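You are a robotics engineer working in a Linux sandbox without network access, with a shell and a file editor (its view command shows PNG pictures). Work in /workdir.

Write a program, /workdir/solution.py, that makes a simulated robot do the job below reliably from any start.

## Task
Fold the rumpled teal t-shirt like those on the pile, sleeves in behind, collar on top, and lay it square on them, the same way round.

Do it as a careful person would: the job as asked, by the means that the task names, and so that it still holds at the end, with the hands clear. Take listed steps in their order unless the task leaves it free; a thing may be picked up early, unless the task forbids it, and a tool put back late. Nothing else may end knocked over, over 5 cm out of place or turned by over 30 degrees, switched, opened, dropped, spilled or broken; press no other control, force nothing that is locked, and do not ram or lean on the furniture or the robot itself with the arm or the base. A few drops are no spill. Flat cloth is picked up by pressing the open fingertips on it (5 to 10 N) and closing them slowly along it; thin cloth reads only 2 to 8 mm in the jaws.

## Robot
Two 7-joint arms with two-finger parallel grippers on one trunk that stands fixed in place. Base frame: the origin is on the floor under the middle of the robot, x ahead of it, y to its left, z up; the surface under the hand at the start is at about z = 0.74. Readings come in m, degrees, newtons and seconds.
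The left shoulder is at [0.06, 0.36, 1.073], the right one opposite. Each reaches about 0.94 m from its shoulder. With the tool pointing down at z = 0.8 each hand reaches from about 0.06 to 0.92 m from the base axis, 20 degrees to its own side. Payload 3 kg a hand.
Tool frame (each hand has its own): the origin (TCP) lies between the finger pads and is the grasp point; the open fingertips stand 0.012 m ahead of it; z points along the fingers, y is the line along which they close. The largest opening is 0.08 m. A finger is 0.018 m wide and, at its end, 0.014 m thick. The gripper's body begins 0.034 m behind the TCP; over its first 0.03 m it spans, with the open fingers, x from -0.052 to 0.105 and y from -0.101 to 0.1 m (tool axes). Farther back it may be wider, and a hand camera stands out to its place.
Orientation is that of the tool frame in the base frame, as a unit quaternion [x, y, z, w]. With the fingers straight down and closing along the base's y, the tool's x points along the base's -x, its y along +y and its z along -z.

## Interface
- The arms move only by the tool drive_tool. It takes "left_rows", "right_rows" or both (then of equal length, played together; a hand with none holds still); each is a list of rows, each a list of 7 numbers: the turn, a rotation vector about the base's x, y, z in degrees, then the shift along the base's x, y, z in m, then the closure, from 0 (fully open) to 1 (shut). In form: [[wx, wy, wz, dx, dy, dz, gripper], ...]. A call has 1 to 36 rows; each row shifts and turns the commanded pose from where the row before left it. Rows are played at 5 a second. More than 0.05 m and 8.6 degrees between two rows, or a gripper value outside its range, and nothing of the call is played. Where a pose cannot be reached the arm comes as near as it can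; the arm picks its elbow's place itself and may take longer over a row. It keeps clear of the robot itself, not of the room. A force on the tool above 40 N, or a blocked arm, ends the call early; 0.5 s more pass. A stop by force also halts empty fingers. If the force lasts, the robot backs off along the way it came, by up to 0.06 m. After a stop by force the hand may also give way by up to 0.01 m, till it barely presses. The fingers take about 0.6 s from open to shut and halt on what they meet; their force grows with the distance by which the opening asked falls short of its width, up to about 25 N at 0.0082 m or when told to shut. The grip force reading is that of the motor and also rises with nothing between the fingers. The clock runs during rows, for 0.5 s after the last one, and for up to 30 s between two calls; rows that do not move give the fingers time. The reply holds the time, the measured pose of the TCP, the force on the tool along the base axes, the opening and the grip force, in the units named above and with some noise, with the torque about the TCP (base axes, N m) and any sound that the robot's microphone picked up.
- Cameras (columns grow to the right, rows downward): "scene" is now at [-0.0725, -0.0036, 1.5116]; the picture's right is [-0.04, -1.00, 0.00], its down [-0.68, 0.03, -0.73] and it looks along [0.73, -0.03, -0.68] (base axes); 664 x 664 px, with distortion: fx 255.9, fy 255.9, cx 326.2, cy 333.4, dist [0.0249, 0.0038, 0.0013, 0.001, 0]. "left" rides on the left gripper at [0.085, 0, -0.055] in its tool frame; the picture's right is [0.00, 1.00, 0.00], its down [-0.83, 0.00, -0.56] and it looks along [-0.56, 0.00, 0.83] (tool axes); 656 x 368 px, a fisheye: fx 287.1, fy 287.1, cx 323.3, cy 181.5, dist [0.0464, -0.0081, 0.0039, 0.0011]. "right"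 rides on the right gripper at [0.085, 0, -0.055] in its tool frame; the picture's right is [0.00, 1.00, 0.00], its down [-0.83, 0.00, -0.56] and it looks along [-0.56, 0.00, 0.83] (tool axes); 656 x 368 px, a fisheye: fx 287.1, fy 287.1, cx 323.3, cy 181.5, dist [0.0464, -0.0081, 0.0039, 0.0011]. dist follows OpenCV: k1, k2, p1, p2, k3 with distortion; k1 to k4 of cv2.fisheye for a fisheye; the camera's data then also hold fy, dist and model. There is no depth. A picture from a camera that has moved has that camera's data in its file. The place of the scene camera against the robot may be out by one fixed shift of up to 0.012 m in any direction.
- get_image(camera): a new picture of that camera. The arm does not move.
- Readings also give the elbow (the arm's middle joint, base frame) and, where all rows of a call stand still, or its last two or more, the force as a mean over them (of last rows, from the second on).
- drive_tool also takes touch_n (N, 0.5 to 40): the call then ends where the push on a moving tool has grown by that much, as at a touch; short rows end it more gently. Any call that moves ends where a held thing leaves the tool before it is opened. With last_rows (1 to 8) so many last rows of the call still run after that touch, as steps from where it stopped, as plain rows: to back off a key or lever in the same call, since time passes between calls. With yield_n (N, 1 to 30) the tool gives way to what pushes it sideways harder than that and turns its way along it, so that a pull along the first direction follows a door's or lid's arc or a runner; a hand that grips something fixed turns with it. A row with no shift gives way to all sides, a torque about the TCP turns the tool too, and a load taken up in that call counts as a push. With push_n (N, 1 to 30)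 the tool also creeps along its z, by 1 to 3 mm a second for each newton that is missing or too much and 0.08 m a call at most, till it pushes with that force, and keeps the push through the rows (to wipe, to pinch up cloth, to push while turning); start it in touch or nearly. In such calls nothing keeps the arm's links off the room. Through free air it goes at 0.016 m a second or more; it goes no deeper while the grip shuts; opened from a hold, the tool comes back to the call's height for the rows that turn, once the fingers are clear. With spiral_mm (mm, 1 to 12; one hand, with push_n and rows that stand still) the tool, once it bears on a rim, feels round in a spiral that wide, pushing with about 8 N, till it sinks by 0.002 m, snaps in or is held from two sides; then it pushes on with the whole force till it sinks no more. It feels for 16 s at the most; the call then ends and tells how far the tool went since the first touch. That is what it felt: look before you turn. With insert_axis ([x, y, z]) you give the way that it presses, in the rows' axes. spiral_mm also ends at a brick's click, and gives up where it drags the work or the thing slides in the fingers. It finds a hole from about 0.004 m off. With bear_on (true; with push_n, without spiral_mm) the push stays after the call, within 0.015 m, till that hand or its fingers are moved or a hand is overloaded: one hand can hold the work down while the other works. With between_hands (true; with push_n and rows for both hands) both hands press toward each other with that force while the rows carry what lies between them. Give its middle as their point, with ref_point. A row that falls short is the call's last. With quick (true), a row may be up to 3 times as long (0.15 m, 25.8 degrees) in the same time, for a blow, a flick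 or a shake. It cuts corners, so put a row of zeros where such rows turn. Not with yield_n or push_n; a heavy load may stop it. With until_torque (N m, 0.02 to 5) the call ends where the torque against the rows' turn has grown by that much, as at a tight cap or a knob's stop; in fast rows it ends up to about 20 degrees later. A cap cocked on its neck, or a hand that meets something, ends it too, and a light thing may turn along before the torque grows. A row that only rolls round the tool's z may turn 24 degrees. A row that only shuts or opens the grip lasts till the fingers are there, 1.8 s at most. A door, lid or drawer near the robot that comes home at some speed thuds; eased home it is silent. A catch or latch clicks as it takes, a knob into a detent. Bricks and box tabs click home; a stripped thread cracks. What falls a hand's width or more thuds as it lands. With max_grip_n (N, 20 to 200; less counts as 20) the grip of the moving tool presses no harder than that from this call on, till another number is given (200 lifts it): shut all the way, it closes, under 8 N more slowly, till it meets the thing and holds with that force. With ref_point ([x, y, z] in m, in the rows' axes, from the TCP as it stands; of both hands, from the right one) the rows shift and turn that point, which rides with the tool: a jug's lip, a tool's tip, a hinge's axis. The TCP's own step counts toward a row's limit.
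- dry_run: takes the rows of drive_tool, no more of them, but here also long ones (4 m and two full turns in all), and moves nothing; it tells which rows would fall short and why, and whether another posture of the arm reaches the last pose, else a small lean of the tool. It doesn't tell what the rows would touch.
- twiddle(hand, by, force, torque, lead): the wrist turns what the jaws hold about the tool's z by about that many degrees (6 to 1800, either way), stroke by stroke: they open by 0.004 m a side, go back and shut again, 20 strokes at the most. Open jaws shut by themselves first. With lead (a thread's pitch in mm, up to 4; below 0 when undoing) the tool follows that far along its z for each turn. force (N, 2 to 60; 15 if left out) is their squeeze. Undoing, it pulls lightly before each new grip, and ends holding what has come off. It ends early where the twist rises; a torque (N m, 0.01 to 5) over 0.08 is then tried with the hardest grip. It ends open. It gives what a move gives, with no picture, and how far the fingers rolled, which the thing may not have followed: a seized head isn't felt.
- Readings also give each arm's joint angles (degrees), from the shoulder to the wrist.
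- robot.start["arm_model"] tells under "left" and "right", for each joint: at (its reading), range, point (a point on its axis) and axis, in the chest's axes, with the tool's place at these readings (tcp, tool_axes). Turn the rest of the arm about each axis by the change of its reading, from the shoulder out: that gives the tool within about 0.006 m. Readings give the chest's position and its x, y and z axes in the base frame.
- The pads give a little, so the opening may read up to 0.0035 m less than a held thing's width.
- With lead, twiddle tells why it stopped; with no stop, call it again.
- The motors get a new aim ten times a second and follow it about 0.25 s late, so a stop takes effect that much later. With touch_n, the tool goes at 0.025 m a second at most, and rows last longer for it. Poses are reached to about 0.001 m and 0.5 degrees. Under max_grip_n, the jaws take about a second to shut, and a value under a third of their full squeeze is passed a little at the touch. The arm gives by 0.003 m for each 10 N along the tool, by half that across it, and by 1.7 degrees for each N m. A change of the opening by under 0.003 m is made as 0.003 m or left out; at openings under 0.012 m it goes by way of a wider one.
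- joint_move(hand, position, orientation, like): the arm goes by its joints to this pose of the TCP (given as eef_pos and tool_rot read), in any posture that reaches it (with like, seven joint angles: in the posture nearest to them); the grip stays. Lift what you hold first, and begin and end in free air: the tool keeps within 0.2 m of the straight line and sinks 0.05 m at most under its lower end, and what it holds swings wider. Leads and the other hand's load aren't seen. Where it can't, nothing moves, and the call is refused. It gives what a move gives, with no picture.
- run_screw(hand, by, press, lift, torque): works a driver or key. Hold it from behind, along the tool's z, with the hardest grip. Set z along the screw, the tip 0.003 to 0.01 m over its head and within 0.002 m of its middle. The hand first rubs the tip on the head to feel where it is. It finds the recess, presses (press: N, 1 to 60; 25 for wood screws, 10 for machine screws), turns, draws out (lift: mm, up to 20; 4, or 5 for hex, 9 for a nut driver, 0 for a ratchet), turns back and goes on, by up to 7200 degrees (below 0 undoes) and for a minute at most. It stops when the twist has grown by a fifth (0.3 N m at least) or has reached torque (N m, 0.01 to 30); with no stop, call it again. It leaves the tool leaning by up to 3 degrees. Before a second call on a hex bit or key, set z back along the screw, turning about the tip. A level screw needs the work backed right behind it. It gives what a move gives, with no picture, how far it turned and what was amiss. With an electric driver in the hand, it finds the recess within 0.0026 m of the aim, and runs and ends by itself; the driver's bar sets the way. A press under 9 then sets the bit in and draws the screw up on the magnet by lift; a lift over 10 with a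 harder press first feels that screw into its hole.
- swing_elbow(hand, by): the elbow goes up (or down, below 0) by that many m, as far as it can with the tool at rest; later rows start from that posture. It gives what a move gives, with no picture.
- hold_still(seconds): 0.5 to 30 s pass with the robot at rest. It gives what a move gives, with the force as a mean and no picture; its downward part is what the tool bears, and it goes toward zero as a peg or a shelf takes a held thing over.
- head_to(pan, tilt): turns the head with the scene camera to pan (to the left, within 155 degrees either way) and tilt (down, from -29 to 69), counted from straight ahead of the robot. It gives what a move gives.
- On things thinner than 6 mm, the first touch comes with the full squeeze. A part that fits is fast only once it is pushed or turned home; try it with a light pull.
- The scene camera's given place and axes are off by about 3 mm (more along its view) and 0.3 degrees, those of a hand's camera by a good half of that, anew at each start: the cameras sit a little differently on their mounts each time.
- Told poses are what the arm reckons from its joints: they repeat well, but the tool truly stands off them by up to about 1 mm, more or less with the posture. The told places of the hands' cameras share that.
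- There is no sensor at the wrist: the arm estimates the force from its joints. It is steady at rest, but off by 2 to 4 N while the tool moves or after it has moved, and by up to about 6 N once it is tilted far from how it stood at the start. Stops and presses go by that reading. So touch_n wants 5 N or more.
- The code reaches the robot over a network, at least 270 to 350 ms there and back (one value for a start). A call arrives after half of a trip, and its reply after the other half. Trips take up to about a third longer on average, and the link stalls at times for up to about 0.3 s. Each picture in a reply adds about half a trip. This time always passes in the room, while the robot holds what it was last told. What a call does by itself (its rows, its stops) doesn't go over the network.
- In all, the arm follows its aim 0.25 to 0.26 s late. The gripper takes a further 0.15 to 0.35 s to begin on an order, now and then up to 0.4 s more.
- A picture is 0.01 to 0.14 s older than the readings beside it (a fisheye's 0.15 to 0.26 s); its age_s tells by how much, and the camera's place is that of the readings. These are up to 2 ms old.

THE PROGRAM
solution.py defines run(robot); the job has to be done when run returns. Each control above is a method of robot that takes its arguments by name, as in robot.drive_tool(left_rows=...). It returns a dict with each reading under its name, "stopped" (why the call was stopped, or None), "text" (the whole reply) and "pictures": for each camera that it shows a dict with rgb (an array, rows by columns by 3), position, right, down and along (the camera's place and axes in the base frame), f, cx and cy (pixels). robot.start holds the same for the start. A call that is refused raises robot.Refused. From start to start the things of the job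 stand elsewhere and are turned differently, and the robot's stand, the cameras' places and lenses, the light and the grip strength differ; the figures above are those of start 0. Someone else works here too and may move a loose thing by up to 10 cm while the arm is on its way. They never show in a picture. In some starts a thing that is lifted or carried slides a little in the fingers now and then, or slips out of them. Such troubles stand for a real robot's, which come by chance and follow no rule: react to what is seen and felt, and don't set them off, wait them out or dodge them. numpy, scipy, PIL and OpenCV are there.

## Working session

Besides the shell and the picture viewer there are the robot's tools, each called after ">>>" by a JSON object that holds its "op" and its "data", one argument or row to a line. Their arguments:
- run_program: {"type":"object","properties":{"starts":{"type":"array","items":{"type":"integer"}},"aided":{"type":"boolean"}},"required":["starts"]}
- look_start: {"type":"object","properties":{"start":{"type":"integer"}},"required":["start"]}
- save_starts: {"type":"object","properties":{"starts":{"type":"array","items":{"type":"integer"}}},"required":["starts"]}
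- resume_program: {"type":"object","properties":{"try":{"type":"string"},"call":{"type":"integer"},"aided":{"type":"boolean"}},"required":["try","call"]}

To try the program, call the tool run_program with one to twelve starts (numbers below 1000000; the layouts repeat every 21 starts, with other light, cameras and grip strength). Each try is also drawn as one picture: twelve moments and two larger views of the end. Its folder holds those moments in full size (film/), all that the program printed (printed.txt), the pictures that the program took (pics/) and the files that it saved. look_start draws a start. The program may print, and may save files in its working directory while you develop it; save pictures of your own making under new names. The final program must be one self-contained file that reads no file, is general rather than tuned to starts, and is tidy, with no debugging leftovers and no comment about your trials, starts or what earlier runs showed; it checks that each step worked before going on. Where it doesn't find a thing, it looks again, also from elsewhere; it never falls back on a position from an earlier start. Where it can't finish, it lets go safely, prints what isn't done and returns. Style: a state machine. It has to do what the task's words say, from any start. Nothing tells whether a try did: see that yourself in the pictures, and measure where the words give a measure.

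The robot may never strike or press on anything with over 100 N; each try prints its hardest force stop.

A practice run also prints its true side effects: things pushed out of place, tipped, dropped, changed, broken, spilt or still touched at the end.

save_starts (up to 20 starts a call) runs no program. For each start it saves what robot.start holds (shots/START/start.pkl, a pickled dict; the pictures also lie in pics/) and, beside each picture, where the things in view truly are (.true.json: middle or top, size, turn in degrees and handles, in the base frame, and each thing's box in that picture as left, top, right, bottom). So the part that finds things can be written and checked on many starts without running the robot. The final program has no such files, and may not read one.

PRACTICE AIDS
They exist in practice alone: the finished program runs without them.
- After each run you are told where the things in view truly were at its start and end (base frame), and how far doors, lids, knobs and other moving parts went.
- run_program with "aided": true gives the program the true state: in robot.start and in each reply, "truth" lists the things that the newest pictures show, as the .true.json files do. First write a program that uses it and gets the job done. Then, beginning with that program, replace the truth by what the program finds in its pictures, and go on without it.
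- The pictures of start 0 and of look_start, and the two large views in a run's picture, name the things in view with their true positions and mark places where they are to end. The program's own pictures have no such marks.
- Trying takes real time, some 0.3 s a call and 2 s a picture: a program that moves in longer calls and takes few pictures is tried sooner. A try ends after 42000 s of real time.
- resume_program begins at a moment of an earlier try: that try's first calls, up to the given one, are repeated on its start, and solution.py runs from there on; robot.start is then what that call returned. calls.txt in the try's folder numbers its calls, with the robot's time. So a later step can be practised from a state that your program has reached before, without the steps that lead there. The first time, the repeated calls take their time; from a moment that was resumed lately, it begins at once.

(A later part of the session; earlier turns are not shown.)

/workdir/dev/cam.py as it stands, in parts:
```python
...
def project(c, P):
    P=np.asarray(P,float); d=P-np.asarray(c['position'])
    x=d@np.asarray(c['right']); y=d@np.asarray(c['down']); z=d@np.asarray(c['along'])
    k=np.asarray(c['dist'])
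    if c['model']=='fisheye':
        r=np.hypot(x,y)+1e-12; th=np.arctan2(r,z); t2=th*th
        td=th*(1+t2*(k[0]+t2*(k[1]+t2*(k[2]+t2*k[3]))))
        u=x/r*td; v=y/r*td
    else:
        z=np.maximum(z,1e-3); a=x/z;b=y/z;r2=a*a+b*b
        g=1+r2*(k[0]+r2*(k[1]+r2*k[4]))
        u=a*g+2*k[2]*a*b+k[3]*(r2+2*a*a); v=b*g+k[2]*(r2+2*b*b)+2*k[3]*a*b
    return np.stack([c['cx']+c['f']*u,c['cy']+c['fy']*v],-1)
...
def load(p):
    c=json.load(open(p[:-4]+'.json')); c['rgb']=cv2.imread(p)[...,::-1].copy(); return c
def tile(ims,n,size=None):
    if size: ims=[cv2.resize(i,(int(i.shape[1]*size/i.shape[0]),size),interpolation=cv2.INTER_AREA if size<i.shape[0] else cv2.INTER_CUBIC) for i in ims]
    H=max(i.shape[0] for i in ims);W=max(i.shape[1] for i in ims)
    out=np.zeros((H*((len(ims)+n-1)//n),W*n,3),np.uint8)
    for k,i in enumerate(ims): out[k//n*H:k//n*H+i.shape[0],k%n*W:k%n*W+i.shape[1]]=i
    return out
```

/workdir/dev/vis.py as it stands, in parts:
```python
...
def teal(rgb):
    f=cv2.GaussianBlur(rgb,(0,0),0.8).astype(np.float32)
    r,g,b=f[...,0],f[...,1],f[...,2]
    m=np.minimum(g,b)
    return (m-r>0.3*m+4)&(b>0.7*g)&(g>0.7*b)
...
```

View /workdir/dev/o.png

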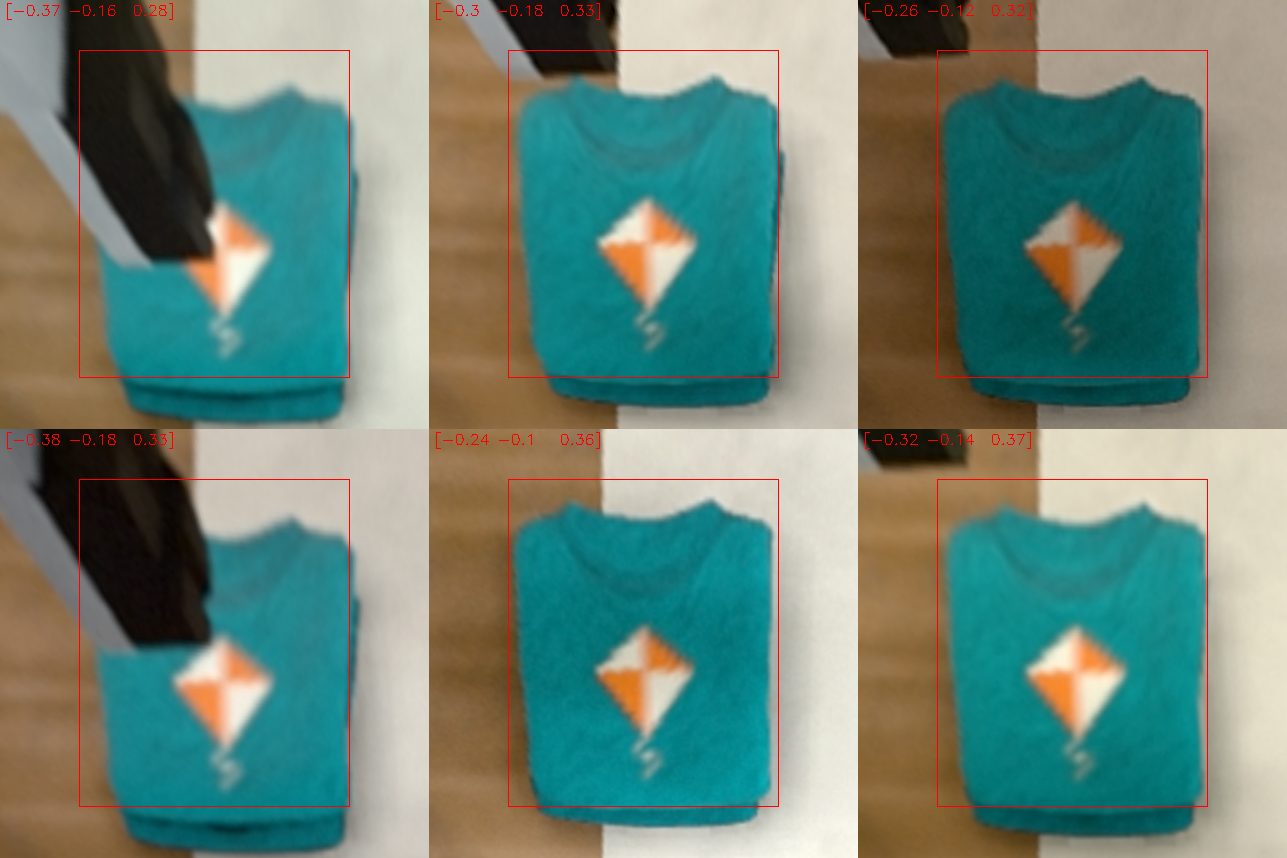

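```bash
mkdir -p /workdir/dev/src; cd /workdir/dev/src; cat > a_base.py <<'E'
"""Fold a rumpled t-shirt like those on the pile and lay it square on them."""
import cv2
import numpy as np
from scipy import ndimage
from scipy.spatial.transform import Rotation

TABLE_Z = 0.74
HANDS = ('left', 'right')
SIDE = {'left': 1, 'right': -1}
OTHER = {'left': 'right', 'right': 'left'}

# Half of a flat t-shirt: (out from the middle line, down from the neck), in m.
NAPE = np.array([0.0, 0.012])
NECK = np.array([0.051, 0.0])
SHOULDER = np.array([0.141, 0.043])
CUFF_TOP = np.array([0.250, 0.122])
CUFF_LOW = np.array([0.191, 0.194])
ARMPIT = np.array([0.1555, 0.178])
HEM = np.array([0.1555, 0.408])
HALF_SHIRT = np.array([NAPE, NECK, SHOULDER, CUFF_TOP, CUFF_LOW, ARMPIT, HEM, [0.0, HEM[1]]])


def unit(degrees):
    a = np.radians(degrees)
    return np.stack([np.cos(a), np.sin(a)], -1)


def bearing(v):
    return float(np.degrees(np.arctan2(v[1], v[0])))


def wrap(degrees):
    return (degrees + 180) % 360 - 180


def length(v):
    return float(np.linalg.norm(v))


def towards(start, end):
    return (end - start) / max(length(end - start), 1e-9)


def left_of(v):
    return np.stack([-v[..., 1], v[..., 0]], -1)


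E
cat > b_vision.py <<'E'
# ---------------------------------------------------------------- seeing

CELL = 0.002
GRID_CORNER = np.array([1.15, 0.80])
GRID = GRID_CORNER - CELL * np.moveaxis(np.indices((400, 650)), 0, -1)


def to_cells(points):
    return (GRID_CORNER - np.asarray(points)) / CELL


def project(picture, points):
    """Pixels at which points of the base frame show in a picture."""
    rays = points - np.asarray(picture['position'])
    x, y, z = (rays @ np.asarray(picture[axis]) for axis in ('right', 'down', 'along'))
    k = picture['dist']
    if picture['model'] == 'fisheye':
        r = np.hypot(x, y) + 1e-12
        a = np.arctan2(r, z)
        scale = a * (1 + a**2 * (k[0] + a**2 * (k[1] + a**2 * (k[2] + a**2 * k[3])))) / r
        u, v = x * scale, y * scale
    else:
        x, y = x / np.maximum(z, 1e-3), y / np.maximum(z, 1e-3)
        r2 = x * x + y * y
        scale = 1 + r2 * (k[0] + r2 * (k[1] + r2 * k[4]))
        u = x * scale + 2 * k[2] * x * y + k[3] * (r2 + 2 * x * x)
        v = y * scale + k[2] * (r2 + 2 * y * y) + 2 * k[3] * x * y
    return np.stack([picture['cx'] + picture['f'] * u, picture['cy'] + picture['fy'] * v], -1)


class TopView:
    """A picture redrawn as seen from above, true to scale at height z."""

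    def __init__(self, picture, z):
        self.z, self.eye = z, np.asarray(picture['position'])
        pixels = project(picture, np.dstack([GRID, np.full(GRID.shape[:2], z)])).astype(np.float32)
        rgb = cv2.remap(np.ascontiguousarray(picture['rgb']), pixels, None, cv2.INTER_LINEAR)
        self.rgb = cv2.GaussianBlur(rgb, (0, 0), 0.8).astype(np.float32)
        r, g, b = np.moveaxis(self.rgb, -1, 0)
        self.teal = (r < 0.7 * np.minimum(g, b) - 4) & (b > 0.7 * g) & (g > 0.7 * b)
        self.orange = (r > 1.2 * g + 10) & (r > 1.4 * b)

    def shadow(self, corners, top):
        """The cells that an upright box with this footprint hides."""
        lid = self.eye[:2] + (corners - self.eye[:2]) * (self.eye[2] - self.z) / (self.eye[2] - top)
        cells = np.round(to_cells(np.vstack([corners, lid]))[:, ::-1]).astype(np.int32)
        return cv2.fillConvexPoly(np.zeros(self.teal.shape, np.uint8), cv2.convexHull(cells), 1) > 0

    def cloths(self, allowed=True):
        """The teal patches of some size, the largest first."""
        labels, _ = ndimage.label(ndimage.binary_opening(self.teal & allowed))
        sizes = np.bincount(labels.ravel())[1:] * CELL**2
        return [Shape(ndimage.binary_fill_holes(labels == i + 1), self)
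                for i in np.argsort(-sizes) if sizes[i] > 0.008]


class Shape:
    """The silhouette of a piece of cloth on the table."""

    def __init__(self, mask, view):
        self.mask, self.view = mask, view
        self.points = GRID[mask]
        self.centre = self.points.mean(0)
        self.area = len(self.points) * CELL**2
        contour = max(cv2.findContours(mask.astype(np.uint8), cv2.RETR_EXTERNAL, cv2.CHAIN_APPROX_NONE)[0], key=len)
        self.outline = GRID[contour[:, 0, 1], contour[:, 0, 0]]
        inside, outside = (cv2.distanceTransform(m.astype(np.uint8), cv2.DIST_L2, 5) for m in (mask, ~mask))
        self.depths = CELL * np.where(mask, inside - 0.5, 0.5 - outside)
        self.shows_print = (mask & view.orange).sum() * CELL**2 > 1e-4

    def depth(self, points, order=1):
        """How far points lie inside the outline; negative outside."""
        return ndimage.map_coordinates(self.depths, np.moveaxis(to_cells(points), -1, 0), order=order, mode='nearest')

    def around(self, point, radius):
        return self.points[np.linalg.norm(self.points - point, axis=1) < radius]

    def farthest_from(self, point):
        return self.outline[np.argmax(np.linalg.norm(self.outline - point, axis=1))]

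    def corner(self, guess, outward, radius=0.03):
        """The point of the outline near a guess that stands out most in a direction."""
        gaps = np.linalg.norm(self.outline - guess, axis=1)
        near = self.outline[gaps < max(radius, gaps.min() + CELL)]
        height = near @ outward
        return near[height > height.max() - CELL].mean(0)

    def inward(self, tip):
        return towards(tip, self.around(tip, 0.04).mean(0))


class Frame:
    """Where a flat shirt lies: its neck, the way down to its hem and the way out to one side."""

    def __init__(self, origin, down, out):
        self.origin, self.down, self.out = origin, down, out

    def to_table(self, points):
        return self.origin + np.asarray(points) @ np.array([self.out, self.down])

    def to_shirt(self, points):
        return (points - self.origin) @ np.array([self.out, self.down]).T


class Pattern:
    """A stretch of the flat shirt's outline, to be found in a silhouette."""

    def __init__(self, corners):
        whole = np.vstack([HALF_SHIRT, HALF_SHIRT[::-1] * [-1, 1]]).astype(np.float32)
        probes = []
        for a, b in zip(corners, corners[1:]):
            across = 0.008 * left_of(towards(a, b))
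            for p in np.linspace(a, b, round(length(b - a) / 0.012), endpoint=False):
                probes += [p - across, p, p + across]
        self.probes = np.array(probes)
        self.depths = np.array([cv2.pointPolygonTest(whole, tuple(p), True) for p in self.probes])

    def misfits(self, shape, poses, mirror, order=1):
        """Mean miss in m for each pose: where the cuff's top lies, and the bearing of the hem."""
        down = unit(poses[:, 2])[:, None]
        local = self.probes - CUFF_TOP
        points = poses[:, None, :2] + local[:, :1] * mirror * left_of(down) + local[:, 1:] * down
        return np.minimum(np.abs(shape.depth(points, order) - self.depths), 0.015).mean(1)

    def settle(self, shape, pose, mirror):
        steps = np.moveaxis(np.indices((3, 3, 3)), 0, -1).reshape(-1, 3) - 1
        for size in [4] * 4 + [2] * 4 + [1] * 4 + [0.5] * 3:
            poses = pose + steps * size * np.array([0.001, 0.001, 0.5])
            misfits = self.misfits(shape, poses, mirror)
            pose = poses[np.argmin(misfits)]
        down = unit(pose[2])
        out = mirror * left_of(down)
        return misfits.min(), Frame(pose[:2] - CUFF_TOP[0] * out - CUFF_TOP[1] * down, down, out)

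    def search(self, shape):
        """The best (misfit, frame) of each handedness at up to two places, the best first."""
        tips = shape.outline[::4]
        turns = np.arange(0, 360, 6)
        poses = np.column_stack([np.repeat(tips, len(turns), 0), np.tile(turns, len(tips))])
        found = []
        for mirror in (1, -1):
            misfits = self.misfits(shape, poses, mirror, order=0)
            for _ in range(2):
                best = poses[np.argmin(misfits)]
                found.append(self.settle(shape, best, mirror))
                misfits[np.linalg.norm(poses[:, :2] - best[:2], axis=1) < 0.05] = np.inf
        return sorted(found, key=lambda fit: fit[0])

    def refit(self, shape, frame):
        pose = np.append(frame.to_table(CUFF_TOP), bearing(frame.down))
        return self.settle(shape, pose, np.sign(frame.out @ left_of(frame.down)))


SLEEVE = Pattern([SHOULDER, CUFF_TOP, CUFF_LOW, ARMPIT, ARMPIT + [0, 0.07]])
WHOLE_SIDE = Pattern([NECK * [-1, 1], *HALF_SHIRT])


class Side:
    """A sleeve in the silhouette, with the hem's corner at the end of its side seam."""

    def __init__(self, shape, misfit, frame):
        self.frame, self.misfit = frame, misfit
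        self.cuff = shape.corner(frame.to_table(CUFF_TOP), frame.out, 0.015)
        self.hem = None
        armpit = frame.to_table(ARMPIT)
        start = np.argmin(np.linalg.norm(shape.outline - armpit, axis=1))
        seams = [np.roll(shape.outline, -start, 0)[::way] for way in (1, -1)]
        seam = min(seams, key=lambda s: length(s[30] - (armpit + 0.06 * frame.down)))
        reach = np.linalg.norm(seam - armpit, axis=1)
        seam_length = HEM[1] - ARMPIT[1]
        seam = seam[:min(190, np.argmax(np.append(reach, 1) > seam_length + 0.06))]
        first = np.argmax(reach > seam_length - 0.05)
        if not 0 < first < len(seam):
            return
        down = towards(armpit, seam[first])
        out = left_of(down) * np.sign(left_of(down) @ frame.out)
        last = first + np.argmax(seam[first:] @ (down + out))
        bulge = np.abs((seam[:last] - armpit) @ left_of(towards(armpit, seam[last]))).max()
        if first < last < len(seam) - 5 and bulge < 0.03 and down @ frame.down > 0.8:
            self.hem = seam[last]


def find_sides(shape):
    sides = [Side(shape, misfit, frame) for misfit, frame in SLEEVE.search(shape) if misfit < 0.0035]
    return [side for side in sides if side.hem is not None]


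def edge_line(along, across, low, high, sign):
    """Straight line (slope, offset) through one long edge between low and high, and its waviness."""
    stations = np.arange(low, high, 0.01)
    edge = np.array([sign * (np.max(sign * across[np.abs(along - s) < 0.005], initial=-1) + CELL / 2)
                     for s in stations])
    line = np.polyfit(stations, edge, 1)
    return line, np.abs(edge - np.polyval(line, stations)).max()


class Oblong:
    """A folded shirt as a rectangle; axis points from its foot to its head."""

    def __init__(self, shape, axis):
        for _ in range(3):
            along, across = ((shape.points - shape.centre) @ v for v in (axis, left_of(axis)))
            low, high = along.min() + 0.025, along.max() - 0.035
            (left, wavy_l), (right, wavy_r) = (edge_line(along, across, low, high, sign) for sign in (1, -1))
            self.axis = axis
            axis = unit(bearing(axis) + np.degrees(np.arctan((left[0] + right[0]) / 2)))
        self.across = left_of(self.axis)
        self.widths = np.polyval(left - right, [low, high])
        self.width, self.wavy = self.widths.mean(), max(wavy_l, wavy_r)
        middle = (left[1] + right[1]) / 2
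        half = 0.35 * self.width
        foot, _ = edge_line(across, along, middle - half, middle + half, -1)
        start = np.polyval(foot, middle)
        self.skew = np.degrees(np.arctan(foot[0]))
        self.length = along.max() + CELL / 2 - start
        self.foot = shape.centre + middle * self.across + start * self.axis
        self.centre = self.foot + self.axis * self.length / 2
        self.notch = along.max() - along[np.abs(across - middle) < 0.01].max(initial=-1)
        self.fill = shape.area / (self.width * self.length)

    def corners(self, margin=0.0):
        a, b = (self.length / 2 + margin) * self.axis, (self.width / 2 + margin) * self.across
        return self.centre + np.array([a + b, a - b, -a - b, b - a])


def as_folded_shirt(shape):
    """The oblong whose head is the side of a silhouette that has the neck's notch."""
    turn = cv2.minAreaRect(shape.outline.astype(np.float32))[2]
    return max((Oblong(shape, unit(turn + 90 * i)) for i in range(4)), key=lambda box: box.notch)


def find_mat(view, shirt):
    """The near and the right edge of the even surface on which the shirt lies."""
    ring = (shirt.depths < -0.01) & (shirt.depths > -0.04)
    blue = view.rgb[..., 2] / np.median(view.rgb[ring][:, 2])
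    blue[ndimage.binary_dilation(view.teal | shirt.mask, iterations=4)] = np.nan
    row, column = to_cells(shirt.centre).astype(int)
    edges = []
    for band, start in ((blue[:, column - 90:column + 90], row), (blue[row - 40:row + 90].T, column)):
        profile = np.ma.median(np.ma.masked_invalid(band[start:]), axis=1).filled(1)
        drop = profile[4:] / np.maximum(profile[:-4], 0.01)
        first = np.argmax(drop < 0.8)
        if drop[first] >= 0.8:
            return None
        edges.append(start + first + np.argmin(drop[first:first + 4]) + 2)
    return GRID_CORNER - CELL * np.array(edges)


E
cd ..; cat > t1.py <<'E'
import time,glob,json,numpy as np,cv2
from cam import load,save,tile
exec(open('src/a_base.py').read()+open('src/b_vision.py').read())
for k in range(12):
    c=load(glob.glob(f'/workdir/runs/005_start{k}/p01*.png')[0]); t=time.time()
    v=TopView(c,0.76); cl=v.cloths()
    pt=[t['centre'] for t in c['truth'] if 'folded' in t['name']]
    s=''
    for sh in cl:
        b=as_folded_shirt(sh); s+=' | %s A%.3f %s %.0f %.3fx%.3f fill%.2f wavy%.3f notch%.3f'%(np.round(b.centre,3),sh.area,sh.shows_print,bearing(b.axis),b.width,b.length,b.fill,b.wavy,b.notch)
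    v=TopView(c,0.742); heap=[x for x in v.cloths() if not x.shows_print][0]
    print(k,pt[:1],np.round(find_mat(v,heap),3),s,'%.2f'%(time.time()-t))
for n in ('p05','p08'):
    c=load(f'/workdir/runs/005_start11/{n}_flat_left.png'); v=TopView(c,0.745); sh=v.cloths()[0]; t=time.time()
    for m,f in SLEEVE.search(sh):
        s=Side(sh,m,f); print(n,'%.4f'%m,np.round(s.cuff,3),s.hem,'%.4f'%WHOLE_SIDE.refit(sh,f)[0])
    print(time.time()-t)
E
python3 t1.py
```

```text
0 [] [ 0.57  -0.274]  | [0.798 0.491] A0.043 True 0 0.200x0.230 fill0.94 wavy0.006 notch0.010 | [0.7   0.083] A0.032 False 8 0.198x0.177 fill0.92 wavy0.022 notch0.005 0.49
1 [] [ 0.522 -0.22 ]  | [0.746 0.541] A0.043 True 0 0.200x0.230 fill0.94 wavy0.006 notch0.010 | [0.679 0.103] A0.032 False -7 0.197x0.177 fill0.92 wavy0.026 notch0.005 0.25
2 [] [ 0.524 -0.32 ]  | [0.747 0.446] A0.045 True 0 0.204x0.234 fill0.93 wavy0.004 notch0.012 | [ 0.7   -0.008] A0.033 False 2 0.201x0.179 fill0.93 wavy0.026 notch0.006 | [ 0.756 -0.462] A0.009 False -80 0.126x0.094 fill0.76 wavy0.004 notch0.014 0.27
3 [] [ 0.524 -0.222]  | [0.751 0.544] A0.044 True 0 0.202x0.232 fill0.93 wavy0.006 notch0.012 | [0.686 0.162] A0.033 False 42 0.200x0.178 fill0.92 wavy0.025 notch0.006 0.23
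4 [] [ 0.524 -0.222]  | [0.749 0.542] A0.043 True 1 0.200x0.230 fill0.94 wavy0.007 notch0.011 | [0.663 0.076] A0.032 False -4 0.198x0.177 fill0.91 wavy0.024 notch0.006 0.30
5 [] [ 0.52  -0.272]  | [0.748 0.497] A0.044 True 1 0.203x0.233 fill0.94 wavy0.005 notch0.011 | [0.65  0.114] A0.032 False -78 0.159x0.222 fill0.92 wavy0.036 notch0.006 0.22
6 [] [ 0.568 -0.226]  | [0.795 0.541] A0.043 True 0 0.199x0.229 fill0.94 wavy0.005 notch0.010 | [0.717 0.157] A0.032 False -83 0.158x0.221 fill0.92 wavy0.038 notch0.006 0.24
7 [] [ 0.572 -0.32 ]  | [0.797 0.442] A0.043 True 1 0.200x0.231 fill0.93 wavy0.007 notch0.011 | [ 0.701 -0.004] A0.032 False 23 0.199x0.177 fill0.91 wavy0.023 notch0.005 0.25
8 [] [ 0.524 -0.322]  | [0.75 0.44] A0.043 True -0 0.199x0.230 fill0.93 wavy0.007 notch0.012 | [ 0.678 -0.036] A0.032 False 11 0.199x0.178 fill0.91 wavy0.023 notch0.007 0.20
9 [] [ 0.524 -0.324]  | [0.75  0.444] A0.044 True 1 0.203x0.234 fill0.93 wavy0.005 notch0.011 | [0.647 0.015] A0.033 False 30 0.202x0.179 fill0.91 wavy0.023 notch0.006 0.21
10 [] [ 0.57  -0.324]  | [0.797 0.441] A0.044 True 0 0.202x0.232 fill0.93 wavy0.005 notch0.012 | [ 0.701 -0.032] A0.033 False 3 0.201x0.178 fill0.91 wavy0.023 notch0.007 0.23
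11 [] [ 0.572 -0.318]  | [0.799 0.446] A0.045 True 0 0.205x0.232 fill0.94 wavy0.006 notch0.010 | [0.694 0.034] A0.032 False -98 0.158x0.221 fill0.93 wavy0.034 notch0.005 0.24
p05 0.0036 [0.665 0.084] None 0.0066
p05 0.0053 [0.924 0.198] None 0.0099
p05 0.0056 [ 0.904 -0.206] None 0.0102
p05 0.0059 [0.915 0.209] None 0.0096
0.18064284324645996
p08 0.0033 [0.959 0.154] [ 0.88  -0.204] 0.0069
p08 0.0054 [0.958 0.155] None 0.0106
p08 0.0062 [ 0.893 -0.188] None 0.0103
p08 0.0087 [ 0.878 -0.113] None 0.0104
0.23400497436523438
```

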